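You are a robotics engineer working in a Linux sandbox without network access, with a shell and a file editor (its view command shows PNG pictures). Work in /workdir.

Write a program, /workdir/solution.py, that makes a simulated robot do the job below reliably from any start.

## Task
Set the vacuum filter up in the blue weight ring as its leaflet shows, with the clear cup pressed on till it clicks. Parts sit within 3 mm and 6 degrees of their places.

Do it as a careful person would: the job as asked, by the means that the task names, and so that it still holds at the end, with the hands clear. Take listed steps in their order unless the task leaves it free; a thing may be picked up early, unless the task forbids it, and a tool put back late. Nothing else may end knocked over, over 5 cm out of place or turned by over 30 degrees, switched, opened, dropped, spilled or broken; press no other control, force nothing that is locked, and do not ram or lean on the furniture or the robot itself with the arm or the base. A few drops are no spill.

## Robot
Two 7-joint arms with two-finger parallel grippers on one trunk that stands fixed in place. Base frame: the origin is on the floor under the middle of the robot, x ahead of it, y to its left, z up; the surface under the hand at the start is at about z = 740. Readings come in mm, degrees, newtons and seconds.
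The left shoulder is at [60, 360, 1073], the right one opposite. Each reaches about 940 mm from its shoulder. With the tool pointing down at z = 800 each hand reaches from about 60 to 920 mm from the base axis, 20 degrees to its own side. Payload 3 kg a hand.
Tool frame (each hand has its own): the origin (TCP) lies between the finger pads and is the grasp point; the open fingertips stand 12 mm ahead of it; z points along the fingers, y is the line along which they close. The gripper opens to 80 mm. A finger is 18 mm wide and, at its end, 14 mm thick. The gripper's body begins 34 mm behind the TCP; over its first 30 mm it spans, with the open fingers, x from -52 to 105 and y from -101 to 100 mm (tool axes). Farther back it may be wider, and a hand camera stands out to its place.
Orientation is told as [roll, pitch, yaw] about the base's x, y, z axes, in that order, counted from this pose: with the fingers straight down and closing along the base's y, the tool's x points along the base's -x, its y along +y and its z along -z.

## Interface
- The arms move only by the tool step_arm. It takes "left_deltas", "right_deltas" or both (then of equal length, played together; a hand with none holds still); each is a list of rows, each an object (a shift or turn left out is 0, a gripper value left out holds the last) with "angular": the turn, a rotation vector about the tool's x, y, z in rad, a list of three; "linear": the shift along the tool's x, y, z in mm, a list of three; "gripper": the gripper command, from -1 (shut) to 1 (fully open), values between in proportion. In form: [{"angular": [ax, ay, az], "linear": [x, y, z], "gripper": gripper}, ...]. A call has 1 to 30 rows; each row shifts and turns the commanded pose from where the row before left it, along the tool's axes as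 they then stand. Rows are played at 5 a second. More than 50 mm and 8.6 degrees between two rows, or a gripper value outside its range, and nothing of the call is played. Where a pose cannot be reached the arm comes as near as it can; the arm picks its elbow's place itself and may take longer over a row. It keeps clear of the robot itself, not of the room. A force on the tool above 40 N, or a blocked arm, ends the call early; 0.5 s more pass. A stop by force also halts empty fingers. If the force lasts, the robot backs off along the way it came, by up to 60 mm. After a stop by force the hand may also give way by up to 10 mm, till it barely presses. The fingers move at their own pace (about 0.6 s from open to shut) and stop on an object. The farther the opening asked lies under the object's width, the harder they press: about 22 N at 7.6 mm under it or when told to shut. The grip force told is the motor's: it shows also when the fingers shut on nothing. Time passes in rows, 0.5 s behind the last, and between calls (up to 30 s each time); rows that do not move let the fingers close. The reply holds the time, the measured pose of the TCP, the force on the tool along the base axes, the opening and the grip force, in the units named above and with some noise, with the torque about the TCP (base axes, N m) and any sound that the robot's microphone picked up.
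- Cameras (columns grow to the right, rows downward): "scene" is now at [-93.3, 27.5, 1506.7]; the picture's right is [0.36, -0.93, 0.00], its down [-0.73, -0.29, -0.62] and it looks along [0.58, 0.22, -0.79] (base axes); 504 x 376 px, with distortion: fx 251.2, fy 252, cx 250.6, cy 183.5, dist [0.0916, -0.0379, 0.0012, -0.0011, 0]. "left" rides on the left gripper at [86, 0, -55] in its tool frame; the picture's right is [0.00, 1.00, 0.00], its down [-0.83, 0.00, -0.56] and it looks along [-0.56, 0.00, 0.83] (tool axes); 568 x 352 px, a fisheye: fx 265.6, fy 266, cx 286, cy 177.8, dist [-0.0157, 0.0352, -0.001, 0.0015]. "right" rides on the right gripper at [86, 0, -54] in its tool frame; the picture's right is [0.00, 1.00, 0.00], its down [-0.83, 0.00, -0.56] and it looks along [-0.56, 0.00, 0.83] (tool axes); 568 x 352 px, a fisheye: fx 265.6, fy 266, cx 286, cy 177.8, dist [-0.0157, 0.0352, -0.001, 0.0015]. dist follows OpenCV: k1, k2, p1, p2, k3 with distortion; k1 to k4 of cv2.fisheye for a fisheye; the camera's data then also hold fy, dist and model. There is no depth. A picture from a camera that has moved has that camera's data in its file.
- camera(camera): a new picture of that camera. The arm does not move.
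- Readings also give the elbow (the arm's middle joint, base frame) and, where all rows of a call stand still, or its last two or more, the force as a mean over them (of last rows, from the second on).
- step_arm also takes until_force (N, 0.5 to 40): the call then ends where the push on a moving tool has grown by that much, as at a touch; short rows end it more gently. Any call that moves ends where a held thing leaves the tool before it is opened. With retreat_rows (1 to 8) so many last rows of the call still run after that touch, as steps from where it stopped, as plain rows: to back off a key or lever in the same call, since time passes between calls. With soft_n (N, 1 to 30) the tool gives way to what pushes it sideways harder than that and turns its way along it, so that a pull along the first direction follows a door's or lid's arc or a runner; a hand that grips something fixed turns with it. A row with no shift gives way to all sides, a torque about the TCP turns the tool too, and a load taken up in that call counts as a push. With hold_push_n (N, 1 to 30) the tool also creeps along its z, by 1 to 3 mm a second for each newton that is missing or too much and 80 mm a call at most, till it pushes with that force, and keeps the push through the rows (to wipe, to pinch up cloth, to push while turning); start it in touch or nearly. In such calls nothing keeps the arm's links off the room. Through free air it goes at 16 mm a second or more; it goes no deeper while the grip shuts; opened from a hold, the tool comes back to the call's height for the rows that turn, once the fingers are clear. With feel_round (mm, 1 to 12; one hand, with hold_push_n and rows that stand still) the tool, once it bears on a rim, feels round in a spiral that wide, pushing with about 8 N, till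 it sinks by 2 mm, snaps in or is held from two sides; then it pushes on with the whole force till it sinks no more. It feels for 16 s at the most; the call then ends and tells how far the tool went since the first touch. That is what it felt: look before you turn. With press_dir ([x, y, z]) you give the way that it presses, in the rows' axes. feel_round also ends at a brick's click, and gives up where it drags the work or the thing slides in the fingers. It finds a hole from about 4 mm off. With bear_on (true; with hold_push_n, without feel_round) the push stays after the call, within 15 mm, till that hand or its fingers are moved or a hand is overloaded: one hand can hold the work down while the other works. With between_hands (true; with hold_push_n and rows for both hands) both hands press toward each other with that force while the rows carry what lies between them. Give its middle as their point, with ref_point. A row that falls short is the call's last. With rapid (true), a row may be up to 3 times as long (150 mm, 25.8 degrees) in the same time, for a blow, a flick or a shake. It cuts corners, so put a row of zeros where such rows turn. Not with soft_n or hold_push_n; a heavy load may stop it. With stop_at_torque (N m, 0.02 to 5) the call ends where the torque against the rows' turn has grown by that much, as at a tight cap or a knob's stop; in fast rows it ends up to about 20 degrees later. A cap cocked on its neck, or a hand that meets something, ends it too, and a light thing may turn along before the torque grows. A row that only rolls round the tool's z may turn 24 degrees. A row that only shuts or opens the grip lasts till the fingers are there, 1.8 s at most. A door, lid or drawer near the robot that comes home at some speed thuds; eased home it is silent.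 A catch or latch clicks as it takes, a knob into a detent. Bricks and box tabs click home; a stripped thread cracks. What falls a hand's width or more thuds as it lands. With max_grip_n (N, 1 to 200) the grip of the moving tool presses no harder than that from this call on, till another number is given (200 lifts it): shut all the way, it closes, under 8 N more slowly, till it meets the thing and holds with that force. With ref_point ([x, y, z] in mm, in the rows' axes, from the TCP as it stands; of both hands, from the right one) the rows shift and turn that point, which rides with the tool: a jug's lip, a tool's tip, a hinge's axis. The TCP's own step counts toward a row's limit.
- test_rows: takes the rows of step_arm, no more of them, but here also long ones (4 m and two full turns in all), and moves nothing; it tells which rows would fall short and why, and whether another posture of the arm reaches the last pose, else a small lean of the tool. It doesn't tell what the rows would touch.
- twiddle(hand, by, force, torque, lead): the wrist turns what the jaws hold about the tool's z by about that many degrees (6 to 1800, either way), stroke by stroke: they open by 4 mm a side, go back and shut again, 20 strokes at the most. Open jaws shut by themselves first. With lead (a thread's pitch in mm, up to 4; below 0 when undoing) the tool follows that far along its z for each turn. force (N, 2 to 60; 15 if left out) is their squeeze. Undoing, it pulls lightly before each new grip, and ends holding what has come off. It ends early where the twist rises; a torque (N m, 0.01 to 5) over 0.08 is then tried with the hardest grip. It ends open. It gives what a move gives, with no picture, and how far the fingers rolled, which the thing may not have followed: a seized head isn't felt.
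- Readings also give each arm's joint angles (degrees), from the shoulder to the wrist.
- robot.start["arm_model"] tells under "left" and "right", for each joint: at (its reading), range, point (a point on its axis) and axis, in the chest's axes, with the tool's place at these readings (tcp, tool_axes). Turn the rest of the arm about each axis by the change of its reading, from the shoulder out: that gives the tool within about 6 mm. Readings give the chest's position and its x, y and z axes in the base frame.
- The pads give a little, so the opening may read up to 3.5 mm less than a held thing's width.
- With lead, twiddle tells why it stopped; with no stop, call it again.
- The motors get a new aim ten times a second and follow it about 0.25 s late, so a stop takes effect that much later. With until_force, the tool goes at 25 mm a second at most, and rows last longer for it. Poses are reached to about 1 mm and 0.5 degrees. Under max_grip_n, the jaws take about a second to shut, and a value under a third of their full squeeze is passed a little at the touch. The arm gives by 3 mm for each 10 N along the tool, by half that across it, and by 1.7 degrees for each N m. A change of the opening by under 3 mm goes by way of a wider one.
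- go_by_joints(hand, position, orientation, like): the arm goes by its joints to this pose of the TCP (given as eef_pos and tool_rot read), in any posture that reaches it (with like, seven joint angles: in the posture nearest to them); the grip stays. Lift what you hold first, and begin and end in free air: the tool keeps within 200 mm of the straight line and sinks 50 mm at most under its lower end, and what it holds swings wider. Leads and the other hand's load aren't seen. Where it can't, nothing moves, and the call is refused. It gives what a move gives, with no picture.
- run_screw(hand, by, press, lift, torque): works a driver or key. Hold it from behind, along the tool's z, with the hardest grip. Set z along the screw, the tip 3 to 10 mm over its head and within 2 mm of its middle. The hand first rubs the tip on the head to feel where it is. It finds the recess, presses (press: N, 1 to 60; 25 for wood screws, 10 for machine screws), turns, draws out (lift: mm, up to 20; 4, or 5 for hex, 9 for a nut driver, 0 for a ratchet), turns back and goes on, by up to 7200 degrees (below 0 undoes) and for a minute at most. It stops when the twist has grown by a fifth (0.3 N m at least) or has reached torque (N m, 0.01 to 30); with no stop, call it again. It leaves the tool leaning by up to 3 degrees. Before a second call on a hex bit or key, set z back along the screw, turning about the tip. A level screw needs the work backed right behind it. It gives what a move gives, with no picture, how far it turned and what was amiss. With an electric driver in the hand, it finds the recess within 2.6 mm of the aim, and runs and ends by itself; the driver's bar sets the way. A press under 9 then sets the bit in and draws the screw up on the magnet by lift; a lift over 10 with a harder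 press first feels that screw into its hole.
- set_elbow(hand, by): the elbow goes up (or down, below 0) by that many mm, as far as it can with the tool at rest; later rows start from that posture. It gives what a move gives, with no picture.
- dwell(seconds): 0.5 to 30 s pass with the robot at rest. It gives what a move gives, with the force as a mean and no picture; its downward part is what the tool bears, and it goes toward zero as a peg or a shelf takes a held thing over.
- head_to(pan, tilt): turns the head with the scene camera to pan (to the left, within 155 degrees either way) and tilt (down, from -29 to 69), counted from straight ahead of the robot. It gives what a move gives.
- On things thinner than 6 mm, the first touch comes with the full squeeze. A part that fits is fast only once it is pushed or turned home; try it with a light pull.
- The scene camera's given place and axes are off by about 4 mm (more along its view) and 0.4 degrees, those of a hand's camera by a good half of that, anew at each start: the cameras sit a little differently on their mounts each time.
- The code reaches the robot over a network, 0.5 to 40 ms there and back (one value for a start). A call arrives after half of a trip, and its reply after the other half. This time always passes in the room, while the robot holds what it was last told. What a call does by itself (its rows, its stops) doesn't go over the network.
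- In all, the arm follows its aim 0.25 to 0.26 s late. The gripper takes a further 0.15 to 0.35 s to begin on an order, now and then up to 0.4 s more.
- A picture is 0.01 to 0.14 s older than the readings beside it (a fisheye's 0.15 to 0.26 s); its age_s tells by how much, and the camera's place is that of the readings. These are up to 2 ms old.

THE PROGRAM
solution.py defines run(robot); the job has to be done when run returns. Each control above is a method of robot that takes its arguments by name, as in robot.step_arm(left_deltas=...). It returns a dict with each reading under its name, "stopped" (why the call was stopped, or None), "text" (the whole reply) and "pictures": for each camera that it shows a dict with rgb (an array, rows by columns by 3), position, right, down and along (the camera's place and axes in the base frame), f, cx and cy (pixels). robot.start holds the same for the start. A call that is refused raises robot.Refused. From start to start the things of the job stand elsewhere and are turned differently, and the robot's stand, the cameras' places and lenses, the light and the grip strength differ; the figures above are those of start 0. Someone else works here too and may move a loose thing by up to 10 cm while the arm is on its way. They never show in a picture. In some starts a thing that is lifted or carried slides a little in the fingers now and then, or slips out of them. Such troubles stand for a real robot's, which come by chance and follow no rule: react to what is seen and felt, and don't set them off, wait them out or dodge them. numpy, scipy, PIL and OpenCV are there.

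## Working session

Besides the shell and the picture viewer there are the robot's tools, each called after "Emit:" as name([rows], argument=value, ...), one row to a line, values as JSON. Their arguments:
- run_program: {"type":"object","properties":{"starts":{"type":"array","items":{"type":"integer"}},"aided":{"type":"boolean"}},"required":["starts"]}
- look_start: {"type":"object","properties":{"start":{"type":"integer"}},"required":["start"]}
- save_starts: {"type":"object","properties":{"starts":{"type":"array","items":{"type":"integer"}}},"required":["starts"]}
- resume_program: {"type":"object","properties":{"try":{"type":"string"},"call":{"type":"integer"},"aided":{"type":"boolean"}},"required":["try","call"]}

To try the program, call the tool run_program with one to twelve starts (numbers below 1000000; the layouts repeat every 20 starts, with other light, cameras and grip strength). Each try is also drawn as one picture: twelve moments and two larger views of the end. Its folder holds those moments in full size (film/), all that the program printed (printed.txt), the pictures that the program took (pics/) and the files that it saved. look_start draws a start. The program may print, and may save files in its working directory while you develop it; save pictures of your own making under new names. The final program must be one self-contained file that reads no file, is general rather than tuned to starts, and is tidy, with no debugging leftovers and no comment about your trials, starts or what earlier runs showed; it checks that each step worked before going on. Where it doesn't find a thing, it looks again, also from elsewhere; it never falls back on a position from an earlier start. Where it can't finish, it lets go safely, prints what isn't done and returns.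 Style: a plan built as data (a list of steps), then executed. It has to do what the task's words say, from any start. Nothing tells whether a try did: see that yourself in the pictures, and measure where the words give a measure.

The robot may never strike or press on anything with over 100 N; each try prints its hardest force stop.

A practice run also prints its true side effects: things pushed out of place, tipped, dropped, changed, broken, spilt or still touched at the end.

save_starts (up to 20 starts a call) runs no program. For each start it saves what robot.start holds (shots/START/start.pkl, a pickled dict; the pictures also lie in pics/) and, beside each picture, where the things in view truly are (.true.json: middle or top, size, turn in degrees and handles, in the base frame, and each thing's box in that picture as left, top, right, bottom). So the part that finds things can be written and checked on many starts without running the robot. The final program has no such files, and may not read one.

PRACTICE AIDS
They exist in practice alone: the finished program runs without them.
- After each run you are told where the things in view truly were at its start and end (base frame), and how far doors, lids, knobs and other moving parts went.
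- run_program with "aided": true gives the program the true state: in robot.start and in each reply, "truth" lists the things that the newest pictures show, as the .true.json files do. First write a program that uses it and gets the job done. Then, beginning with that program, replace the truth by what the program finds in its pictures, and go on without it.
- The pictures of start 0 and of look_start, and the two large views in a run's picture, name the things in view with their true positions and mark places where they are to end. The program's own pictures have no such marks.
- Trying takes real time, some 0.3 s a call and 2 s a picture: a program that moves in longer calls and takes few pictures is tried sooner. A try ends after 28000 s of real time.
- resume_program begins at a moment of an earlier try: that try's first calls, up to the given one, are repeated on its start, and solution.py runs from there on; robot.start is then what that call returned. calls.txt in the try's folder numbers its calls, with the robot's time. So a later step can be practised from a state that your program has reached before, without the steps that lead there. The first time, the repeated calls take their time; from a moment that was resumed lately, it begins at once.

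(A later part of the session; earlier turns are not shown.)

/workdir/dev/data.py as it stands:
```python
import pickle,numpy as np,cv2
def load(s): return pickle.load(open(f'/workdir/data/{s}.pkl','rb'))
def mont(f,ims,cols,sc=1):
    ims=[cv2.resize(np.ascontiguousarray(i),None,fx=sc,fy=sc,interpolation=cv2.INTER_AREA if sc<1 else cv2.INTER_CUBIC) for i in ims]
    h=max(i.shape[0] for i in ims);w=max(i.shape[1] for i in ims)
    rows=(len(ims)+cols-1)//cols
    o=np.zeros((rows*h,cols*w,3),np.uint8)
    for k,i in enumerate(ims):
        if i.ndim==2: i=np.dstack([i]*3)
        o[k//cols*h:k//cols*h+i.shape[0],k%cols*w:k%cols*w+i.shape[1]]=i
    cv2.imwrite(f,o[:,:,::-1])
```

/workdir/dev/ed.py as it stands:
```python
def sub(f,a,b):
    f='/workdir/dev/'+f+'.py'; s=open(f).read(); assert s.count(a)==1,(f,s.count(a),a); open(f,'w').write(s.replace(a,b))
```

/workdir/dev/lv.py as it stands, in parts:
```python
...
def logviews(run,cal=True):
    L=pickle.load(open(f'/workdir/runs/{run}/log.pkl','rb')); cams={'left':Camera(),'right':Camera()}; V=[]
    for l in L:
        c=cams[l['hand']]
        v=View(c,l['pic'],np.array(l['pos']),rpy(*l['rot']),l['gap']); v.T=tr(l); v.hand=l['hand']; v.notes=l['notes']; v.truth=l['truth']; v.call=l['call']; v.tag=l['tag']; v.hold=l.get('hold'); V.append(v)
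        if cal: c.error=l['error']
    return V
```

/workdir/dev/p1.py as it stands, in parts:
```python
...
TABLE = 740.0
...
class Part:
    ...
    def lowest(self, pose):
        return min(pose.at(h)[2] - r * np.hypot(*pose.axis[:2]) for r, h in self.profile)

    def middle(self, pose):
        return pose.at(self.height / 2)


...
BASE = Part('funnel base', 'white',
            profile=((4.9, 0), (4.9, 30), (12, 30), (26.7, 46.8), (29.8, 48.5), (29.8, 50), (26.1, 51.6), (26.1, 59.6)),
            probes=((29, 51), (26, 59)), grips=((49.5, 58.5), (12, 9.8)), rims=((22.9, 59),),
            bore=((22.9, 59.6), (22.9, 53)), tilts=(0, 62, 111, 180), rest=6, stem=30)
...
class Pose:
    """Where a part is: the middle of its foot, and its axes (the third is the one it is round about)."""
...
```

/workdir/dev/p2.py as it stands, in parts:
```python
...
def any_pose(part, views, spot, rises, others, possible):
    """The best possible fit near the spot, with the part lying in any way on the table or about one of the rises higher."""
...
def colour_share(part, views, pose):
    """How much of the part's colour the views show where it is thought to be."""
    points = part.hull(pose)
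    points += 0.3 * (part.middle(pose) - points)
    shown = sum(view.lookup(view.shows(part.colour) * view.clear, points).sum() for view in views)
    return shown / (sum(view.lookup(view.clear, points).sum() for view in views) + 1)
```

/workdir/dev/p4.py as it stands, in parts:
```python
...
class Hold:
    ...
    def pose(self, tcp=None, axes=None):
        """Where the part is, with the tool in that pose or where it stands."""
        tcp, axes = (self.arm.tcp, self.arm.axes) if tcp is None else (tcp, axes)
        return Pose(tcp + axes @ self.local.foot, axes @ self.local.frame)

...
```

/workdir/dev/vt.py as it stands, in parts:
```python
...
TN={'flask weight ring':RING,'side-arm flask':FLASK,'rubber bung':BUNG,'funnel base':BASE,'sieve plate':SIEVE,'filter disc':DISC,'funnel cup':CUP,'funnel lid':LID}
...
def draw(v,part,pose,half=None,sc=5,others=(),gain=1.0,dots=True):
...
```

```bash
cd /workdir/dev && cat p9.py mk.sh sum.sh ed.py t10.py lv.py; ls; ls ../runs | tail -30
```

```text
# ---- development harness
import pickle, traceback, zlib
np.set_printoptions(precision=1, suppress=True, linewidth=200)
TN={'flask weight ring':RING,'side-arm flask':FLASK,'rubber bung':BUNG,'funnel base':BASE,'sieve plate':SIEVE,'filter disc':DISC,'funnel cup':CUP,'funnel lid':LID}
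DEV=dict(truth={},log=[],calls=0,t=0,notes=[],count=None,done=set(),bench=None,rng=None)
NF=[]
def out(*a): NF.append(' '.join(str(x) for x in a))
class Spy:
    def __init__(s,robot): s._r=robot; s.start=robot.start; s.Refused=robot.Refused
    def __getattr__(s,name):
        f=getattr(s._r,name)
        def g(**k):
            b=DEV['bench']; r=None
            if name=='step_arm' and DEV['count'] is not None and b.hold and 'until_force' not in k:
                key=b.hold.arm.side+'_deltas'; rows=k.get(key,[])
                for i,row in enumerate(rows):
                    DEV['count']-=np.linalg.norm(row.get('linear',[0,0,0]))
                    if DEV['count']<0:
                        DEV['count']=None
                        if i: f(**{key:rows[:i]})
                        r=f(**{key:[dict(row,gripper=min(1,(b.hold.width+16)/40-1))]+[STILL]*4}); out('   INJECT drop',b.hold.part.name,r.get(b.hold.arm.side+'_eef_pos'),[l for l in r['text'].split('\n') if 'heard' in l])
                        r=dict(f(**{key:[{'gripper':-1},STILL]}),stopped='the held thing left the tool'); break
            if r is None: r=f(**k)
            DEV['calls']+=1; DEV['t']=r.get('time_s',DEV['t'])
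            t=r.get('truth')
            if t is not None and name=='camera':
                t=t.get('things',t) if isinstance(t,dict) else t
                DEV['all']=t; DEV['truth']={TN[q['name']]:q for q in t if q['name'] in TN}
            hd=[l for l in r.get('text','').split('\n') if 'heard' in l]
            if hd or (r.get('stopped') and 'as much as was asked' not in str(r['stopped'])): out('   [call %d t %.0f]'%(DEV['calls'],DEV['t']),hd,str(r.get('stopped'))[:70],r.get('left_eef_pos'),r.get('right_eef_pos'))
            return r
        return g
_look=Arm.look
def look(s):
    v=_look(s); DEV['log'].append(dict(tag='',hand=s.side,pic=dict(v.lens),pos=v.tcp,rot=s.link.readings[s.side+'_tool_rot'],gap=v.gap,truth=DEV.get('all',[]),error=s.camera.error.copy(),table=s.camera.table_rgb,call=DEV['calls'],notes=[],places={p.name:(q.foot,q.frame) for p,q in DEV['bench'].places.items()})); return v
Arm.look=look
_init=Bench.__init__
def init(s,robot): DEV['bench']=s; _init(s,robot)
Bench.__init__=init
_close=Arm.close
def close(s):
    _close(s); b=DEV['bench']; part=PLAN[len(b.stack)-1].part; rng=DEV['rng']; DEV['count']=None
    if part not in DEV['done'] and rng.random()<FAULT.get('drop',{}).get(part.name,0):
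        DEV['done'].add(part); near=np.linalg.norm(s.tcp[:2]-b.places[RING].foot[:2]); rise=max(0,b.top()+30+(s.tcp[2]-b.places[part].foot[2])-s.tcp[2])
        lo,hi=FAULT.get('where',(0,1)); DEV['count']=rng.uniform(10,50) if part is FLASK else 10+rng.uniform(lo,hi)*(near+rise)
Arm.close=close
_let_go=let_go
def let_go(bench):
    h=bench.hold; rng=DEV['rng']; DEV['count']=None
    if FAULT.get('offset') and h.part.name in FAULT['offset'] and ('off',h.part) not in DEV['done']:
        DEV['done'].add(('off',h.part)); d=rng.uniform(*FAULT['offset'][h.part.name]); a=rng.uniform(0,6.28); t=h.arm.tcp+[d*np.cos(a),d*np.sin(a),0]
        h.arm.move(h.arm.tcp+2*UP); h.arm.move(t+2*UP,within=.4); h.arm.feel(t-3*UP,h.arm.axes,3)
        out('   INJECT offset',h.part.name,(h.pose().foot-bench.places[BASE].foot),'tool',(h.pose().foot-bench.places[BASE].foot)@h.arm.axes)
    _let_go(bench)
def note(tag,part,fit,*more,hold=None):
    o='%4d v%-3d %-8s %-11s'%(DEV['calls'],len(DEV['log'])-1,tag,part.name if part else '')
    t=DEV['truth'].get(part)
    if fit is not None:
        o+=' sup %.2f/%d foot %s tilt %.1f'%(fit.support,fit.points,fit.pose.foot,fit.pose.tilt)
        if t:
            c=np.array(t['centre'],float)
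            if part is FLASK: a=np.radians(t['yaw']); c[:2]-=2.5*np.array([np.cos(a),np.sin(a)])
            o+=' err %s ttilt %s'%(fit.pose.at(part.height/2)-c,t['tilt'])
            if hold is not None: o+=' holderr %s'%(hold.at(part.height/2)-c)
            if tag=='placed': o+=' true %s'%c
        if DEV['log']: DEV['log'][-1]['notes'].append((tag,part.name,fit.pose.foot,fit.pose.frame,None if hold is None else (hold.foot,hold.frame)))
    out(o,*more)
_run=run
def run(robot):
    DEV['rng']=np.random.default_rng(zlib.crc32(robot.start['pictures']['scene']['rgb'].tobytes())+FAULT.get('seed',0))
    try: _run(Spy(robot))
    except Exception: out(traceback.format_exc()); print(traceback.format_exc().splitlines()[-1][:150])
    open('notes.txt','w').write('\n'.join(NF)+'\n')
    pickle.dump(DEV['log'],open('log.pkl','wb'))
cd /workdir; cat dev/p[1-5].py dev/p9.py > solution.py; echo "FAULT=${1:-dict()}" >> solution.py; python3 -c "import ast;ast.parse(open('solution.py').read())"
for d in "$@"; do echo "== $d"; grep -E 'INJECT|setback|identify|aside|centre|gap  |righting|thud|crash|Error|File|unreach' $d/notes.txt | cut -c1-${W:-175} | head -${N:-30}; done
def sub(f,a,b):
    f='/workdir/dev/'+f+'.py'; s=open(f).read(); assert s.count(a)==1,(f,s.count(a),a); open(f,'w').write(s.replace(a,b))
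import sys,time; sys.path.insert(0,'/workdir/dev')
from lv import *
for run in sys.argv[1:]:
    V=logviews(run)
    for tn,p in TN.items():
        C=[v for v in V if v.tag=='close '+p.name]
        if not C: continue
        t=[q for q in C[0].truth if q['name']==tn][0]; t0=time.time()
        f=any_pose(p,C[::2],np.array(t['centre'][:2])+[11,-8],(0,7),())
        print(run,p.name,'sup %.2f/%d tilt %.1f true %d'%(f.support,f.points,f.pose.tilt,t['tilt']),p.middle(f.pose)-t['centre'],'low %.1f'%(p.lowest(f.pose)-TABLE),'%.1fs'%(time.time()-t0))
import sys,pickle; sys.path.insert(0,'/workdir/dev')
from vt import *
def logviews(run,cal=True):
    L=pickle.load(open(f'/workdir/runs/{run}/log.pkl','rb')); cams={'left':Camera(),'right':Camera()}; V=[]
    for l in L:
        c=cams[l['hand']]
        v=View(c,l['pic'],np.array(l['pos']),rpy(*l['rot']),l['gap']); v.T=tr(l); v.hand=l['hand']; v.notes=l['notes']; v.truth=l['truth']; v.call=l['call']; v.tag=l['tag']; v.hold=l.get('hold'); V.append(v)
        if cal: c.error=l['error']
    return V
c1.py
c2.py
c3.py
c4.py
cam.py
data.py
drop.py
e1.py
e2.py
e3.py
e4.py
e5.py
e6.py
e7.py
ed.py
hs.py
lib0.py
lv.py
mk.sh
mon.py
mont.py
p1.py
p2.py
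p3.py
p4.py
p5.py
p9.py
prof.py
shape.py
sum.sh
t1.py
t10.py
t11.py
t12.py
t13.py
t2.py
t3.py
t4.py
t5.py
t6.py
t7.py
t8.py
t9.py
tab.py
v0.py
v1
v2
vt.py
when.py
x.py
015_start53
015_start54
015_start55
015_start56
016_start0
016_start12
016_start2
016_start4
016_start7
016_start9
017_start2
018_start2
019_start41
019_start43
020_start48
020_start51
020_start54
020_start55
020_start57
020_start58
020_start59
021_start60
021_start63
021_start66
021_start71
022_start60
022_start62
022_start67
023_start60
023_start62
```

```bash
cd /workdir/dev && cat vt.py && cat > t10.py <<'E'
import sys,time; sys.path.insert(0,'/workdir/dev')
from lv import *
for run in sys.argv[1:]:
    V=logviews(run)
    for tn,p in TN.items():
        C=[v for v in V if v.tag=='close '+p.name]
        if not C: continue
        t=[q for q in C[0].truth if q['name']==tn][0]; t0=time.time()
        f=any_pose(p,C[::2],np.array(t['centre'][:2])+[11,-8],(0,7),(),lambda q:True)
        if f is None: print(run,p.name,'None'); continue
        print(run,p.name,'sup %.2f/%d share %.2f tilt %.1f true %d'%(f.support,f.points,colour_share(p,C[::2],f.pose),f.pose.tilt,t['tilt']),p.middle(f.pose)-t['centre'],'low %.1f'%(p.lowest(f.pose)-TABLE),'%.1fs'%(time.time()-t0))
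E
python3 t10.py 016_start0 016_start4 016_start12 016_start2 016_start7 016_start9; grep -h identify ../runs/02*/notes.txt | cut -c1-190
```

```text
import sys; sys.path.insert(0,'/workdir/dev')
from data import *
exec(open('/workdir/dev/p1.py').read())
import os
for _p in '23': exec(open(f'/workdir/dev/p{_p}.py').read())
np.set_printoptions(precision=2,suppress=True,linewidth=200)
def rpy(r,p,y): return Rotation.from_euler('xyz',[r,p,y],degrees=True).as_matrix()@np.diag([-1.,1.,-1.])
TN={'flask weight ring':RING,'side-arm flask':FLASK,'rubber bung':BUNG,'funnel base':BASE,'sieve plate':SIEVE,'filter disc':DISC,'funnel cup':CUP,'funnel lid':LID}
def tr(l):
    o={}
    for t in l['truth']:
        if t['name'] in TN:
            c=np.array(t['centre'][:2])
            if TN[t['name']] is FLASK: a=np.radians(t['yaw']); c=c-2.5*np.array([np.cos(a),np.sin(a)])
            o[TN[t['name']]]=c
    return o
def views(s):
    L=load(s); cams={'left':Camera(),'right':Camera()}; V=[]
    for l in L[:-1]:
        v=View(cams[l['hand']],l['pic'],np.array(l['pos']),rpy(*l['rot']),l['gap']); v.tag=l['tag']; v.T=tr(l); v.hand=l['hand']; V.append(v)
    return V
def cal(V):
    C=[v for v in V if v.tag=='cal']
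    g=likely_places(RING,C,TABLE,C[0].T[RING]-40,C[0].T[RING]+40)[0][1]
    return calibrate(C[0].camera,C,upright(g,TABLE))
def draw(v,part,pose,half=None,sc=5,others=(),gain=1.0,dots=True):
    P,T=edge_points(part,pose,v,others); uv=v.project(pose.place(P))
    c=(uv.max(0)+uv.min(0))/2 if len(uv) else v.project(pose.foot); half=half or (np.ptp(uv,axis=0).max()/2+8 if len(uv) else 40)
    sc=200/half
    g=np.stack(np.meshgrid(np.arange(400)/sc-half,np.arange(400)/sc-half),-1)
    q=(c-g).astype(np.float32); im=cv2.remap(v.rgb/v.camera.table_rgb,q[...,0],q[...,1],cv2.INTER_CUBIC)
    im=np.clip(110+(im-np.median(im))*110*gain if gain!=1 else im*110,0,255).astype(np.uint8)
    if dots:
        for p in (c-uv+half)*sc: cv2.circle(im,(int(round(p[0])),int(round(p[1]))),1,(255,255,0),-1)
    return im
TAG={k:v for k,v in TN.items()}
016_start0 flask sup 0.38/801 share 0.91 tilt 101.0 true 101 [-1.11 -1.79  1.47] low 0.0 18.3s
016_start4 flask sup 0.36/804 share 0.80 tilt 92.0 true 90 [ 3.03 -1.54  0.17] low 0.0 19.5s
016_start4 bung sup 0.87/188 share 0.99 tilt 0.0 true 0 [-0.11  0.41  0.5 ] low 0.0 7.3s
016_start4 funnel base sup 0.95/424 share 0.61 tilt 180.0 true 180 [ 0.27  0.24 -0.2 ] low -0.0 15.4s
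016_start4 sieve sup 0.96/220 share 0.99 tilt 0.0 true 0 [ 0.29  0.18 -0.15] low 0.0 3.3s
016_start4 filter disc sup 0.95/196 share 0.76 tilt 0.0 true 180 [-0.6   0.52  0.  ] low 0.0 3.8s
016_start4 cup sup 0.84/592 share 0.44 tilt 0.0 true 0 [0.05 0.27 0.2 ] low 0.0 12.7s
016_start4 lid sup 0.98/312 share 1.00 tilt 0.0 true 0 [ 0.2 -0.1  0.6] low 0.0 8.8s
016_start12 flask sup 0.69/666 share 0.82 tilt 0.0 true 0 [-2.71 -0.43  0.1 ] low 0.0 16.8s
016_start12 bung sup 0.94/161 share 0.99 tilt 180.0 true 180 [-0.38  0.24  0.5 ] low 0.0 7.4s
016_start12 funnel base sup 0.91/463 share 0.20 tilt 0.0 true 0 [-0.58  0.38 -0.2 ] low 0.0 16.2s
016_start12 sieve sup 0.98/217 share 0.99 tilt 0.0 true 0 [-0.39 -0.17 -0.15] low 0.0 2.9s
016_start12 filter disc sup 0.87/206 share 0.89 tilt 8.1 true 0 [ 0.18 -0.32  1.8 ] low -1.2 2.6s
016_start12 cup sup 0.85/595 share 0.41 tilt 0.0 true 0 [-0.11  0.01  0.2 ] low 0.0 13.8s
016_start12 lid sup 0.97/317 share 0.98 tilt 0.0 true 0 [0.05 0.01 0.6 ] low 0.0 9.4s
 283 v44  identify cup         sup 0.70/935 foot [633.5  67.1 740. ] tilt 0.0 err [-0.5  0.1  0.2] ttilt 0 at [635.3  66.8] share 0.84
 100 v22  identify flask       sup 0.58/928 foot [ 424.4 -101.3  740. ] tilt 0.0 err [-0.1 -0.2  0.1] ttilt 0 at [ 424.5 -100.2] share 0.86
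 133 v26  identify bung        sup 0.91/309 foot [ 489.7 -202.6  740. ] tilt 0.0 err [-0.3  0.4  0.5] ttilt 0 at [ 491.  -202.7] share 0.99
 251 v40  identify sieve       sup 0.88/337 foot [511.5 158.4 892.5] tilt 7.0 err [3.3 1.3 8.3] ttilt 0 at [508.8 157.4] share 0.00
 279 v46  identify sieve       sup 0.39/125 foot [549.9 170.8 762.5] tilt 60.7 err [  43.5   13.5 -122.6] ttilt 0 at [555.2 173.8] share 0.65
 295 v49  identify sieve       sup 0.38/59 foot [499.4 107.9 740. ] tilt 0.0 err [  -8.6  -49.1 -144.1] ttilt 0 at [525.2 108.8] share 0.63
 351 v57  identify sieve       sup 0.21/211 foot [224.8 348.  740. ] tilt 0.0 err [-283.2  191.  -144.1] ttilt 0 at [202.5 365. ] share 0.49
 376 v59  identify sieve       sup 0.14/219 foot [230.8 353.5 740. ] tilt 0.0 err [-277.2  196.5 -144.1] ttilt 0 at [217.5 327.5] share 0.28
 388 v62  identify sieve       sup 0.18/323 foot [184.6 208.7 740. ] tilt 0.0 err [-323.4   51.7 -144.1] ttilt 0 at [202.5 185. ] share 0.00
 405 v65  identify sieve       sup 0.09/258 foot [310.7 523.3 740. ] tilt 0.0 err [-197.3  366.3 -144.1] ttilt 0 at [315. 540.] share 0.00
 431 v70  identify sieve       sup 0.88/339 foot [511.5 158.3 892.3] tilt 6.4 err [3.3 1.2 8.1] ttilt 0 at [508.6 157.5] share 0.00
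 459 v76  identify sieve       sup 0.59/102 foot [555.4 154.1 762.2] tilt 87.3 err [  45.8   -2.  -123.7] ttilt 0 at [557.7 173.8] share 0.41
 473 v79  identify sieve       sup 0.82/30 foot [470.2 165.7 740. ] tilt 0.0 err [ -37.8    8.7 -144.1] ttilt 0 at [462.7 143.8] share 0.83
  97 v22  identify flask       sup 0.65/930 foot [741.8  58.6 740. ] tilt 0.0 err [-0.3  0.1  0.1] ttilt 0 at [741.9  59.1] share 0.89
 300 v49  identify sieve       sup 0.87/212 foot [511.6 159.5 891.8] tilt 3.9 err [4.5 3.5 7.6] ttilt 0 at [507.6 156.7] share 0.00
 328 v55  identify sieve       sup 0.45/319 foot [361.7 194.6 753.6] tilt 26.1 err [-145.8   38.  -130.8] ttilt 0 at [361.8 202.1] share 0.00
 342 v58  identify sieve       sup 0.39/383 foot [463.7 -52.3 776.6] tilt 16.1 err [ -43.7 -208.7 -107.6] ttilt 0 at [471.8 -35.4] share 0.00
 380 v67  identify sieve       sup 0.15/331 foot [233.9 362.  790. ] tilt 0.0 err [-273.1  206.   -94.1] ttilt 0 at [215. 360.] share 0.33
 397 v70  identify sieve       sup 0.25/293 foot [300.8 521.8 753.1] tilt 44.6 err [-207.4  365.5 -131.6] ttilt 0 at [302.5 545. ] share 0.00
 411 v73  identify sieve       sup 0.63/271 foot [832.6 154.9 760.8] tilt 98.0 err [ 323.7   -1.  -125.5] ttilt 0 at [800. 155.] share 0.65
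 277 v42  identify sieve       sup 0.97/197 foot [517.4  43.  893.4] tilt 10.0 err [ 3.1 -1.9  9.2] ttilt 0 at [514.6  44.3] share 0.00
 302 v48  identify sieve       sup 0.44/337 foot [ 388.4 -149.1  753.3] tilt 20.2 err [-125.5 -194.7 -130.9] ttilt 0 at [ 391.9 -143.7] share 0.00
 321 v51  identify sieve       sup 0.31/417 foot [ 529.4 -100.9  812.5] tilt 82.7 err [  15.4 -147.7  -73.2] ttilt 0 at [ 541.9 -126.2] share 0.14
 356 v60  identify sieve       sup 0.58/370 foot [ 446.1 -442.3  766. ] tilt 47.5 err [ -68.9 -486.4 -118.7] ttilt 0 at [ 435. -425.] share 0.76
 372 v63  identify sieve       sup 0.33/221 foot [277.2 553.5 761.3] tilt 85.4 err [-235.   508.4 -124.5] ttilt 0 at [270.  527.5] share 0.00
 387 v66  identify sieve       sup 0.43/343 foot [ 440.9 -433.4  740. ] tilt 0.0 err [ -73.1 -478.4 -144.1] ttilt 0 at [ 467.5 -462.5] share 0.46
 402 v69  identify sieve       sup 0.14/401 foot [223.3 143.8 790. ] tilt 0.0 err [-290.7   98.8  -94.1] ttilt 0 at [217.5 130. ] share 0.33
 428 v74  identify sieve       sup 0.90/174 foot [517.4  42.5 893. ] tilt 10.4 err [ 3.1 -2.3  8.8] ttilt 0 at [514.6  44.6] share 0.00
 453 v80  identify sieve       sup 0.52/333 foot [ 387.1 -149.   753.8] tilt 21.4 err [-126.9 -194.7 -130.5] ttilt 0 at [ 391.9 -143.7] share 0.00
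 466 v83  identify sieve       sup 0.40/331 foot [ 452.3 -119.5  760.5] tilt 68.5 err [ -61.6 -166.2 -124.8] ttilt 0 at [ 471.9 -126.2] share 0.00
 533 v92  identify sieve       sup 0.40/351 foot [384.8 538.9 751.5] tilt 27.8 err [-128.5  493.5 -132.8] ttilt 0 at [372.5 512.5] share 0.53
 546 v95  identify sieve       sup 0.41/355 foot [385.1 538.5 751. ] tilt 25.7 err [-128.1  493.3 -133.4] ttilt 0 at [385. 555.] share 0.53
 562 v98  identify sieve       sup 0.14/257 foot [258.8 575.9 740. ] tilt 0.0 err [-255.2  530.9 -144.1] ttilt 0 at [270. 555.] share 0.00
 588 v103 identify sieve       sup 0.98/199 foot [517.1  42.7 893.1] tilt 8.9 err [ 2.9 -2.1  8.9] ttilt 0 at [514.7  44.7] share 0.00
 613 v109 identify sieve       sup 0.50/323 foot [ 390.  -138.2  753.8] tilt 20.4 err [-123.7 -182.6 -130.5] ttilt 0 at [ 389.4 -143.7] share 0.00
 628 v112 identify sieve       sup 0.19/400 foot [ 548.6 -126.1  790. ] tilt 0.0 err [  34.6 -171.1  -94.1] ttilt 0 at [ 539.4 -123.7] share 0.00
 675 v121 identify sieve       sup 0.60/206 foot [238.9 492.5 760.2] tilt 70.6 err [-276.3  446.2 -125.2] ttilt 0 at [270. 500.] share 0.00
 692 v124 identify sieve       sup 0.41/267 foot [276.4 512.5 761.4] tilt 98.7 err [-239.5  467.5 -124.9] ttilt 0 at [260. 540.] share 0.00
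 705 v127 identify sieve       sup 0.69/349 foot [339.1  30.2 750.7] tilt 5.3 err [-174.9  -15.  -133.5] ttilt 0 at [342.5  30. ] share 0.00
 720 v130 identify sieve       sup 0.38/346 foot [385.8 535.5 749.2] tilt 18.0 err [-127.8  490.  -135. ] ttilt 0 at [372.5 512.5] share 0.52
```

```bash
cd /workdir/dev && python3 - <<'E'
from ed import sub
sub('p5',"""    if fit.support < part.sure + 0.1 * ('glass' not in part.colour) or share < 0.2:
        return False
""","""    least_support, least_share = PROOF[part.colour]
    if fit.support < least_support or share < least_share:
        return False
""")
sub('p5',"""def overview(bench):""","""# For each colour: how much of a lost part's outline, and of its colour, has to show before it counts as found.
PROOF = {'red': (0.7, 0.7), 'green': (0.7, 0.7), 'blue': (0.7, 0.8), 'cream': (0.7, 0.35), 'white': (0.7, 0.1),
         'green glass': (0.3, 0.6), 'blue glass': (0.36, 0.2)}


def overview(bench):""")
E
sh mk.sh "dict(offset={'filter disc':(3,7)})"
```

```text
(no output)
```

Emit:
run_program(starts=[60,62], aided=true)

```text
start 60: the program ran to its end; ended at 1777 s after 748 calls; force stops 0; side effects: none; picture: runs/024_start60/film.png
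truly, at the start (base frame, mm): flask weight ring middle [508.0, 156.0, 753.0], turned -25.0 degrees; side-arm flask middle [679.0, 49.0, 792.0], turned -92.0 degrees; rubber bung middle [430.0, 353.0, 751.0], turned -78.0 degrees; funnel base middle [625.0, -52.0, 776.0], turned -91.0 degrees; sieve plate middle [547.0, -50.0, 792.0], turned -91.0 degrees; filter disc middle [472.0, -49.0, 793.0], turned -91.0 degrees; funnel lid middle [366.0, 199.0, 753.0], turned 107.0 degrees; funnel cup middle [653.0, 155.0, 774.0], turned 59.0 degrees; funnel stand middle [547.0, -50.0, 765.0], turned -91.0 degrees; exhaust poppet middle [526.0, 430.0, 757.0], turned -90.0 degrees; exhaust cap middle [430.0, 560.0, 755.0], turned -90.0 degrees; pump vane middle [575.0, 430.0, 771.0], turned -90.0 degrees; tails jar middle [520.0, -175.0, 761.0], turned -90.0 degrees; drive coupling middle [495.0, 540.0, 750.0], turned -90.0 degrees; pump vane middle [622.0, 430.0, 771.0], turned -90.0 degrees; rotor stand middle [600.0, 430.0, 753.0], turned -90.0 degrees
truly, at the end (base frame, mm): flask weight ring middle [508.0, 156.0, 753.0], turned -25.0 degrees; side-arm flask middle [508.0, 153.0, 800.0], turned -92.0 degrees; rubber bung middle [508.0, 156.0, 849.0], turned -98.0 degrees; funnel base middle [394.0, 65.0, 757.0], turned -129.0 degrees; sieve plate middle [547.0, -50.0, 792.0], turned -91.0 degrees; filter disc middle [472.0, -49.0, 793.0], turned -91.0 degrees; funnel lid middle [366.0, 199.0, 753.0], turned 107.0 degrees; funnel cup middle [653.0, 155.0, 774.0], turned 59.0 degrees; brown carton left bottom flap middle [428.0, -495.0, 748.0], turned to 0.0 degrees (shut 90.0, open 0.0); exhaust cap middle [430.0, 560.0, 755.0], turned -90.0 degrees; brown carton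 front bottom flap middle [424.0, -525.0, 742.0], turned to 0.0 degrees (shut 90.0, open 0.0); drive coupling middle [495.0, 540.0, 750.0], turned -90.0 degrees; brown carton left wall middle [515.0, -495.0, 748.0], turned to 2.0 degrees (shut 90.0, open 0.0); exhaust poppet middle [526.0, 430.0, 757.0], turned -90.0 degrees; inlet strainer middle [430.0, 640.0, 752.0], turned -90.0 degrees; brown carton middle [515.0, -525.0, 742.0], turned -90.0 degrees
truly, parts that move: brown carton left bottom flap turns from 90 (shut) to 0 (open) degrees: 0 at the start, 0 to 0 on the way, 0 at the end; brown carton front bottom flap turns from 90 (shut) to 0 (open) degrees: 0 at the start, 0 to 0 on the way, 0 at the end; brown carton left wall turns from 90 (shut) to 0 (open) degrees: 2 at the start, 2 to 2 on the way, 2 at the end; brown carton back bottom flap turns from 90 (shut) to 0 (open) degrees: 0 at the start, 0 to 0 on the way, 0 at the end; brown carton left top flap turns from 90 (shut) to 0 (open) degrees: 0 at the start, 0 to 0 on the way, 0 at the end; brown carton front top flap turns from 90 (shut) to 0 (open) degrees: 0 at the start, 0 to 0 on the way, 0 at the end; brown carton back top flap turns from 90 (shut) to 0 (open) degrees: 0 at the start, 0 to 0 on the way, 0 at the end; brown carton back wall turns from 90 (shut) to 0 (open) degrees: 178 at the start, 178 to 178 on the way, 178 at the end
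Setback: the funnel base does not go into its place
Setback: the funnel base is not to be found
Setback: the funnel base is not to be found
Setback: the right arm does not get to [201.  -6. 865.]
Setback: the funnel base is not to be found
Not in place: funnel base, sieve, filter disc, cup, lid

start 62: the program ran to its end; ended at 574 s after 376 calls; force stops 0; side effects: none; picture: runs/024_start62/film.png
truly, at the start (base frame, mm): flask weight ring middle [514.0, 44.0, 753.0], turned 161.0 degrees; side-arm flask middle [653.0, 114.0, 792.0], turned 119.0 degrees; rubber bung middle [446.0, 236.0, 751.0], turned 96.0 degrees; funnel base middle [620.0, -134.0, 776.0], turned -89.0 degrees; sieve plate middle [542.0, -135.0, 792.0], turned -89.0 degrees; filter disc middle [467.0, -136.0, 793.0], turned -89.0 degrees; funnel lid middle [388.0, -143.0, 753.0], turned 91.0 degrees; funnel cup middle [339.0, 29.0, 774.0], turned 29.0 degrees; pump vane middle [525.0, 330.0, 771.0], turned -90.0 degrees; exhaust poppet middle [476.0, 330.0, 757.0], turned -90.0 degrees; pump vane middle [572.0, 330.0, 771.0], turned -90.0 degrees; rotor stand middle [550.0, 330.0, 753.0], turned -90.0 degrees; slotted rotor middle [624.0, 330.0, 782.0], turned -90.0 degrees; shipping label middle [565.0, -400.0, 815.0], turned -90.0 degrees; tails jar middle [470.0, -275.0, 761.0], turned -90.0 degrees; funnel stand middle [542.0, -135.0, 765.0], turned -89.0 degrees
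truly, at the end (base frame, mm): flask weight ring middle [514.0, 44.0, 753.0], turned 161.0 degrees; side-arm flask middle [512.0, 47.0, 800.0], turned 109.0 degrees; rubber bung middle [514.0, 44.0, 849.0], turned 37.0 degrees; funnel base middle [514.0, 44.0, 861.0], turned -79.0 degrees; filter disc middle [514.0, 44.0, 891.0], turned -69.0 degrees; funnel lid middle [514.0, 43.0, 956.0], turned 101.0 degrees; funnel cup middle [514.0, 44.0, 916.0], turned 39.0 degrees; exhaust cap middle [380.0, 460.0, 755.0], turned -90.0 degrees; inlet strainer middle [380.0, 540.0, 752.0], turned -90.0 degrees; heads jar middle [440.0, -435.0, 761.0], turned -90.0 degrees; brass thumb nut middle [445.0, 505.0, 748.0], turned -90.0 degrees; shipping label middle [565.0, -400.0, 815.0], turned -90.0 degrees; drive coupling middle [445.0, 440.0, 750.0], turned -90.0 degrees; brass thumb nut middle [445.0, 565.0, 748.0], turned -90.0 degrees; brown carton left bottom flap middle [378.0, -595.0, 748.0], turned to 0.0 degrees (shut 90.0, open 0.0); cold pack middle [355.0, -390.0, 751.0], turned -90.0 degrees
truly, parts that move: brown carton left bottom flap turns from 90 (shut) to 0 (open) degrees: 0 at the start, 0 to 0 on the way, 0 at the end; brown carton left wall turns from 90 (shut) to 0 (open) degrees: 2 at the start, 2 to 2 on the way, 2 at the end; brown carton front bottom flap turns from 90 (shut) to 0 (open) degrees: 0 at the start, 0 to 0 on the way, 0 at the end
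Setback: the filter disc does not sit right
The vacuum filter is set up.
```

```bash
cd /workdir && grep -v unreach runs/024_start60/notes.txt | cut -c1-230 | head -90; echo; grep -v unreach runs/024_start62/notes.txt | grep -A22 'INJECT' | cut -c1-200
```

```text
  40 v9   cal      weight ring sup 0.89/767 foot [507.6 156.3 740. ] tilt 0.0 err [-0.4  0.3 -0.4] ttilt 0 [-0.2 -3.7 -2.2  0.   0.   0.1]
  56 v13  cal      weight ring sup 0.95/762 foot [507.7 156.2 740. ] tilt 0.0 err [-0.3  0.2 -0.4] ttilt 0 [ 2.  -1.5 -3.9 -0.   0.2  0.2]
  57 v13  grasp    flask       direct_holds left cost 3.5 [ -0.   0. -30.] lean 0 29.5
  61 v14  look     flask       sup 0.72/310 foot [679.5  51.2 740. ] tilt 0.0 err [ 0.5 -0.3  0.1] ttilt 0
  64 v15  look     flask       sup 0.70/374 foot [679.7  51.  740. ] tilt 0.0 err [ 0.6 -0.5  0.1] ttilt 0
  76 v16  slid     flask       sup 0.76/332 foot [507.4 155.4 788.6] tilt 0.2 err [0.2 0.1 0.7] ttilt 0 holderr [0.2 0.1 0.3] by [0.  0.  0.4]
  76 v16  free     flask       sup 0.78/332 foot [507.1 155.7 789.2] tilt 0.6 err [-0.3  0.7  1.3] ttilt 0 by [-0.3  0.3  0.6] 
  76 v16  target   weight ring sup 0.92/225 foot [507.7 156.4 740. ] tilt 0.0 err [-0.3  0.4 -0.4] ttilt 0
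  85 v16  down     flask       off [ 0.1 -0.8  0.6] True clicks 0 force [-0.7, -1.4, 0.5]
  89 v17  placed   flask       sup 0.81/148 foot [508.4 154.7 747.9] tilt 0.6 err [-0.1 -0.5 -0. ] ttilt 0 true [508.1 155.5 800. ] off [ 0.3 -1.3 -0.1]
  90 v17  grasp    bung        direct_holds left cost 4.6 [ 0. 10. 10.] lean 10 35.5
  94 v18  look     bung        sup 0.93/118 foot [429.5 352.9 740. ] tilt 0.0 err [-0.5 -0.1  0.5] ttilt 0
  97 v19  look     bung        sup 0.95/131 foot [429.6 352.9 740. ] tilt 0.0 err [-0.4 -0.1  0.5] ttilt 0
 109 v20  slid     bung        sup 0.98/77 foot [509.2 156.9 875.6] tilt 0.4 err [-0.8 -0.1  1.1] ttilt 0 holderr [-0.8 -0.1  0.6] by [0.  0.  0.5]
 109 v20  free     bung        sup 0.98/77 foot [510.1 156.8 874.9] tilt 0.7 err [-0.1 -0.1  0.4] ttilt 0 by [ 0.8 -0.1 -0.7] 
 109 v20  target   flask       sup 0.69/126 foot [507.7 155.3 748. ] tilt 0.0 err [-0.4 -0.2  0.1] ttilt 0
 117 v20  down     bung        off [-0.4  0.7  0.4] True clicks 0 force [0.2, 0.1, 0.2]
 121 v21  placed   bung        sup 0.99/123 foot [508. 156. 838.] tilt 0.6 err [-0.2  0.   0.5] ttilt 0 true [508. 156. 849.] off [0.1 0.8 0. ]
 125 v21  grasp    funnel base direct_holds right cost 3.5 [ 0.  0. 30.] lean 0 58.5
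 130 v22  look     funnel base sup 0.80/247 foot [624.1 -52.4 746. ] tilt 0.0 err [-0.9 -0.4 -0.2] ttilt 0
 133 v23  look     funnel base sup 0.77/291 foot [624.4 -52.  746. ] tilt 0.0 err [-0.6 -0.  -0.2] ttilt 0
 147 v24  slid     funnel base sup 0.58/171 foot [506.3 156.8 881. ] tilt 0.4 err [ 0.3 -0.3 -0.2] ttilt 1 holderr [ 0.3 -0.3 -0.1] by [ 0.   0.  -0.1]
 147 v24  free     funnel base sup 0.69/186 foot [504.1 155.7 881.8] tilt 1.5 err [-1.1 -1.1  0.6] ttilt 1 by [-2.1 -1.2  0.8] USED
 147 v24  target   bung        sup 0.95/110 foot [507.4 156.  838. ] tilt 0.0 err [-0.6 -0.   0.5] ttilt 0
 150 v24  down     funnel base off [ 0.3  0.3 30.5] True clicks 0 force [-0.6, -0.2, 1.0]
 152 v25  slid     funnel base sup 0.69/186 foot [508.4 155.7 861.3] tilt 0.2 err [-1.7 -1.3  0.1] ttilt 2 holderr [-1.7 -1.3  0. ] by [0. 0. 0.]
 152 v25  free     funnel base sup 0.69/186 foot [508.2 155.4 861.4] tilt 0.2 err [-1.9 -1.5  0.2] ttilt 2 by [-0.2 -0.3  0.1] 
 155 v26  slid     funnel base sup 0.73/186 foot [507.3 156.6 882.1] tilt 0.2 err [-1.8 -1.4  0.9] ttilt 2 holderr [-1.8 -1.4  1. ] by [ 0.  0. -0.]
 155 v26  free     funnel base sup 0.72/187 foot [507.1 156.5 882.2] tilt 0.1 err [-2.  -1.5  1. ] ttilt 2 by [-0.2 -0.1  0. ] USED
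 155 v26  target   bung        sup 0.96/113 foot [507.2 156.  838. ] tilt 0.0 err [-0.8 -0.   0.5] ttilt 0
 160 v26  down     funnel base off [ 0.   0.4 30.5] True clicks 0 force [-0.3, 1.0, 1.1]
 162 v27  slid     funnel base sup 0.70/188 foot [507.8 156.8 861.5] tilt 0.1 err [-1.3 -1.2  0.3] ttilt 2 holderr [-1.3 -1.2  0.3] by [0. 0. 0.]
 162 v27  free     funnel base sup 0.70/186 foot [507.9 156.6 861.5] tilt 0.2 err [-1.2 -1.3  0.3] ttilt 2 by [ 0.1 -0.1  0. ] USED
 165 v28  slid     funnel base sup 0.73/186 foot [507.8 156.7 881. ] tilt 0.2 err [-1.3 -1.2  0.8] ttilt 2 holderr [-1.3 -1.2  0.8] by [ 0.  0. -0.]
 165 v28  free     funnel base sup 0.72/189 foot [507.6 156.8 881. ] tilt 0.1 err [-1.4 -1.2  0.8] ttilt 2 by [-0.2  0.   0. ] USED
 165 v28  target   bung        sup 0.95/113 foot [507.4 156.2 838. ] tilt 0.0 err [-0.6  0.2  0.5] ttilt 0
 170 v28  down     funnel base off [ 0.3  0.4 30.6] True clicks 0 force [0.2, 0.1, 1.2]
 172 v29  slid     funnel base sup 0.69/188 foot [508.1 156.6 861.8] tilt 0.1 err [-1.9 -1.4  0.6] ttilt 2 holderr [-1.9 -1.4  0.6] by [0. 0. 0.]
 172 v29  free     funnel base sup 0.71/187 foot [508.  156.3 862. ] tilt 0.2 err [-2.1 -1.6  0.8] ttilt 2 by [-0.1 -0.3  0.1] USED
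 174 v29  aside    funnel base [400.  65.] tilt 2 [ 0.  0. 45.] 0.0039542308198204324
 179 v29  setback              the funnel base does not go into its place
 192 v31  ring     weight ring sup 0.90/337 foot [507.7 156.3 740. ] tilt 0.0 err [-0.3  0.3 -0.4] ttilt 0
 192 v31  placed   bung        sup 0.90/225 foot [507.7 156.1 837.8] tilt 0.6 err [-0.3  0.2  0.3] ttilt 0 true [508. 156. 849.] off [-0.   0.9 -0.2]
 218 v37  identify funnel base sup 0.19/704 foot [393.5  70.6 785.7] tilt 111.0 err [-16.4  26.6   5.1] ttilt 180 at [403.9  70.2] share 0.58
 230 v40  identify funnel base sup 0.38/597 foot [367.  195.3 799.6] tilt 180.0 err [-57.  175.3  -0.2] ttilt 180 at [371.4 185.2] share 0.02
 269 v49  identify funnel base sup 0.84/631 foot [424.1  20.4 799.6] tilt 180.0 err [ 0.1  0.4 -0.2] ttilt 180 at [417.5  30. ] share 0.67
 270 v49  grasp    funnel base righting_holds right cost 85.3 [ -0.  70. 160.] lean 110 9.8
 276 v50  look     funnel base sup 0.94/158 foot [424.   20.  799.6] tilt 180.0 err [ 0.   0.  -0.2] ttilt 180
 280 v51  look     funnel base sup 0.99/166 foot [424.1  20.1 799.6] tilt 180.0 err [ 0.1  0.1 -0.2] ttilt 180
 290 v51  aside    funnel base [400.  65.] tilt 80 [ -0. -30.  -0.] 0.9420596966900232
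 323 v57  identify funnel base sup 0.13/643 foot [217.6 126.1 785.7] tilt 111.0 err [-153.1   46.    18.1] ttilt 62 at [240.2 114.8] share 0.14
 335 v60  identify funnel base sup 0.61/615 foot [367.2  63.3 744.3] tilt 62.0 err [-0.5  0.1  1.3] ttilt 62 at [410.2  67.3] share 0.59
 375 v69  identify funnel base sup 0.47/401 foot [ 818.5 -549.5  795.3] tilt 127.5 err [ 400.8 -614.5   20.1] ttilt 62 at [ 770.  -517.5] share 0.62
 388 v72  identify funnel base sup 0.37/610 foot [368.  195.7 799.6] tilt 180.0 err [-26.  130.7  12.8] ttilt 62 at [370.  197.5] share 0.02
 402 v75  identify funnel base sup 0.39/623 foot [ 654.5 -327.5  826.1] tilt 125.7 err [ 260.2 -368.4   51.7] ttilt 62 at [ 652.5 -310. ] share 0.67
 414 v78  identify funnel base sup 0.38/477 foot [ 578.8 -340.5  835.9] tilt 113.2 err [ 195.2 -380.2   67.2] ttilt 62 at [ 585.  -312.5] share 0.47
 414 v78  setback              the funnel base is not to be found
 427 v80  ring     weight ring sup 0.88/330 foot [508. 156. 740.] tilt 0.0 err [-0.   0.  -0.4] ttilt 0
 427 v80  placed   bung        sup 0.91/223 foot [507.7 155.6 838. ] tilt 0.9 err [-0.3 -0.2  0.5] ttilt 0 true [508. 156. 849.] off [0.  0.5 0. ]
 453 v86  identify funnel base sup 0.62/615 foot [367.2  63.2 744.3] tilt 62.0 err [-0.6  0.2  1.3] ttilt 62 at [410.2  67.3] share 0.62
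 465 v89  identify funnel base sup 0.15/583 foot [245.4 132.  785.7] tilt 111.0 err [-137.2   92.4   18.1] ttilt 62 at [240.2 124.8] share 0.22
 508 v98  identify funnel base sup 0.28/588 foot [ 777.1 -450.5  785.7] tilt 111.0 err [ 401.7 -494.8   18.1] ttilt 62 at [ 827.5 -432.5] share 0.57
 520 v101 identify funnel base sup 0.33/809 foot [ 647.8 -324.8  828.5] tilt 123.9 err [ 253.8 -365.1   54.9] ttilt 62 at [ 657.5 -315. ] share 0.72
 533 v104 identify funnel base sup 0.23/503 foot [ 810.4 -404.9  799.6] tilt 180.0 err [ 416.4 -469.9   12.8] ttilt 62 at [ 792.5 -415. ] share 0.50
 533 v104 setback              the funnel base is not to be found
 546 v106 ring     weight ring sup 0.91/338 foot [507.6 156.2 740. ] tilt 0.0 err [-0.4  0.2 -0.4] ttilt 0
 546 v106 placed   bung        sup 0.90/225 foot [507.2 156.  838.3] tilt 0.8 err [-0.6  0.1  0.8] ttilt 0 true [508. 156. 849.] off [-0.4  0.8  0.3]
 580 v112 identify funnel base sup 0.59/608 foot [367.2  63.4 744.3] tilt 62.0 err [-0.5  0.1  1.3] ttilt 62 at [410.2  67.3] share 0.61
 596 v115 identify funnel base sup 0.17/602 foot [249.8 115.4 785.7] tilt 111.0 err [-136.1   77.    18.1] ttilt 62 at [240.2 117.3] share 0.17
 628 v121 setback              the right arm does not get to [201.  -6. 865.]
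 642 v123 ring     weight ring sup 0.87/338 foot [507.7 156.1 740. ] tilt 0.0 err [-0.3  0.1 -0.4] ttilt 0
 642 v123 placed   bung        sup 0.94/225 foot [507.7 155.8 837.9] tilt 0.8 err [-0.4 -0.1  0.4] ttilt 0 true [508. 156. 849.] off [-0.1  0.6 -0.1]
 668 v129 identify funnel base sup 0.62/608 foot [367.1  63.4 744.3] tilt 62.0 err [-0.6  0.3  1.3] ttilt 62 at [410.2  69.8] share 0.61
 680 v132 identify funnel base sup 0.35/588 foot [368.3 196.1 799.6] tilt 180.0 err [-25.7 131.1  12.8] ttilt 62 at [372.7 187.3] share 0.02
 719 v141 identify funnel base sup 0.13/635 foot [224.  202.  744.3] tilt 62.0 err [-153.8  116.2    1.3] ttilt 62 at [225.  172.5] share 0.33
 733 v144 identify funnel base sup 0.39/809 foot [ 596.2 -325.1  828.5] tilt 124.5 err [ 202.4 -365.5   54.6] ttilt 62 at [ 585.  -312.5] share 0.51
 745 v147 identify funnel base sup 0.18/669 foot [ 624.8 -336.1  799.6] tilt 180.0 err [ 230.8 -401.1   12.8] ttilt 62 at [ 655. -310.] share 0.46
 745 v147 setback              the funnel base is not to be found

   INJECT offset filter disc [ 1.6  4.6 66.3] tool [  3.1   3.4 -66.4]
 237 v33  placed   filter disc sup 0.80/134 foot [515.   47.3 889.1] tilt 3.5 err [-0.1 -0.9 -0.9] ttilt 5 true [515.  48. 893.] off [1.  3.3 1.1]
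 245 v35  placed   filter disc sup 0.67/261 foot [514.5  48.3 889.8] tilt 5.5 err [-0.7  0.1 -0.2] ttilt 5 true [515.  48. 893.] off [0.5 4.2 1.8]
 245 v35  setback              the filter disc does not sit right
 258 v37  ring     weight ring sup 0.94/297 foot [513.5  44.3 740. ] tilt 0.0 err [-0.5  0.3 -0.4] ttilt 0
 258 v37  placed   funnel base sup 0.81/280 foot [513.2  42.5 831.6] tilt 2.3 err [-0.7 -0.2  0.4] ttilt 0 true [514.  44. 861.] off [ 0.4 -0.3  0.6]
 271 v40  identify filter disc sup 0.84/329 foot [514.3  48.2 890.9] tilt 3.8 err [-0.6  0.   0.9] ttilt 5 at [513.5  44.6] share 0.57
 272 v40  centre   filter disc [0.9 3.5 3.3] 0.04369592229968101
 287 v40  centre   filter disc [0.9 3.5 3.3] 0.11797691829232013
 307 v42  placed   filter disc sup 0.79/238 foot [513.6  44.8 887.4] tilt 1.8 err [-0.4 -0.2 -0.6] ttilt 0 true [514.  45. 891.] off [ 0.1  0.2 -0.6]
 311 v42  grasp    cup         direct_holds left cost 3.5 [ -0.   0. -50.] lean 0 48.5
 316 v43  look     cup         sup 0.88/327 foot [339.3  28.7 740. ] tilt 0.0 err [ 0.3 -0.3  0.2] ttilt 0
 320 v44  look     cup         sup 0.81/419 foot [339.6  28.6 740. ] tilt 0.0 err [ 0.6 -0.4  0.2] ttilt 0
 331 v45  slid     cup         sup 0.60/217 foot [512.   42.  915.2] tilt 0.2 err [-0.1 -0.1  1.4] ttilt 0 holderr [-0.1 -0.1  0.6] by [0.  0.  0.8]
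 331 v45  free     cup         sup 0.58/217 foot [511.6  42.1 915.2] tilt 1.3 err [ 0.2 -0.4  1.4] ttilt 0 by [-0.4  0.1 -0. ] 
 331 v45  target   funnel base sup 0.59/216 foot [513.4  44.5 831. ] tilt 0.0 err [-0.6  0.5 -0.2] ttilt 0
   [call 336 t 514] ['heard: snap'] stopped in row 8 (left hand): the force on the tool changed by as much [513.7, 43.5, 933.2] [383.5, -497.0, 1078.1]
 336 v45  down     cup         off [ 0.3 -0.6  0.6] True clicks 1 force [-0.2, 0.3, 0.4]
 340 v46  placed   cup         sup 0.77/378 foot [513.   44.3 882.6] tilt 0.7 err [-0.6  0.   0.8] ttilt 0 true [514.  44. 916.] off [ 0.  -0.4  0.6]
 344 v46  grasp    lid         direct_holds right cost 4.8 [ 0.  0. 20.] lean 0 15
 349 v47  look     lid         sup 0.95/216 foot [ 387.8 -143.5  740. ] tilt 0.0 err [-0.2 -0.5  0.6] ttilt 0
 353 v48  look     lid         sup 0.84/199 foot [ 387.4 -143.7  740. ] tilt 0.0 err [-0.6 -0.7  0.6] ttilt 0
 365 v49  slid     lid         sup 0.84/104 foot [515.   45.  969.1] tilt 0.2 err [ 0.  -0.9 -1.3] ttilt 0 holderr [ 0.  -0.9 -0.1] by [ 0.   0.  -1.2]
```

```bash
cd /workdir/dev && cat > x.py <<'E'
import sys; sys.path.insert(0,'/workdir/dev')
from lv import *
V=logviews('024_start60')
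ims=[]
for i in (24,25):
    v=V[i]
    row=[]
    for n in v.notes:
        if n[1]=='funnel base':
            row.append(draw(v,BASE,Pose(n[2],n[3]),half=110))
    row=row[:2]; n=v.notes[0]
    row.append(draw(v,BASE,Pose(n[2],n[3]),half=110,dots=False,gain=2))
    ims.append(np.hstack(row))
cv2.imwrite('/workdir/x.png',np.vstack(ims)[...,::-1])
E
python3 x.py
```

```text
(no output)
```

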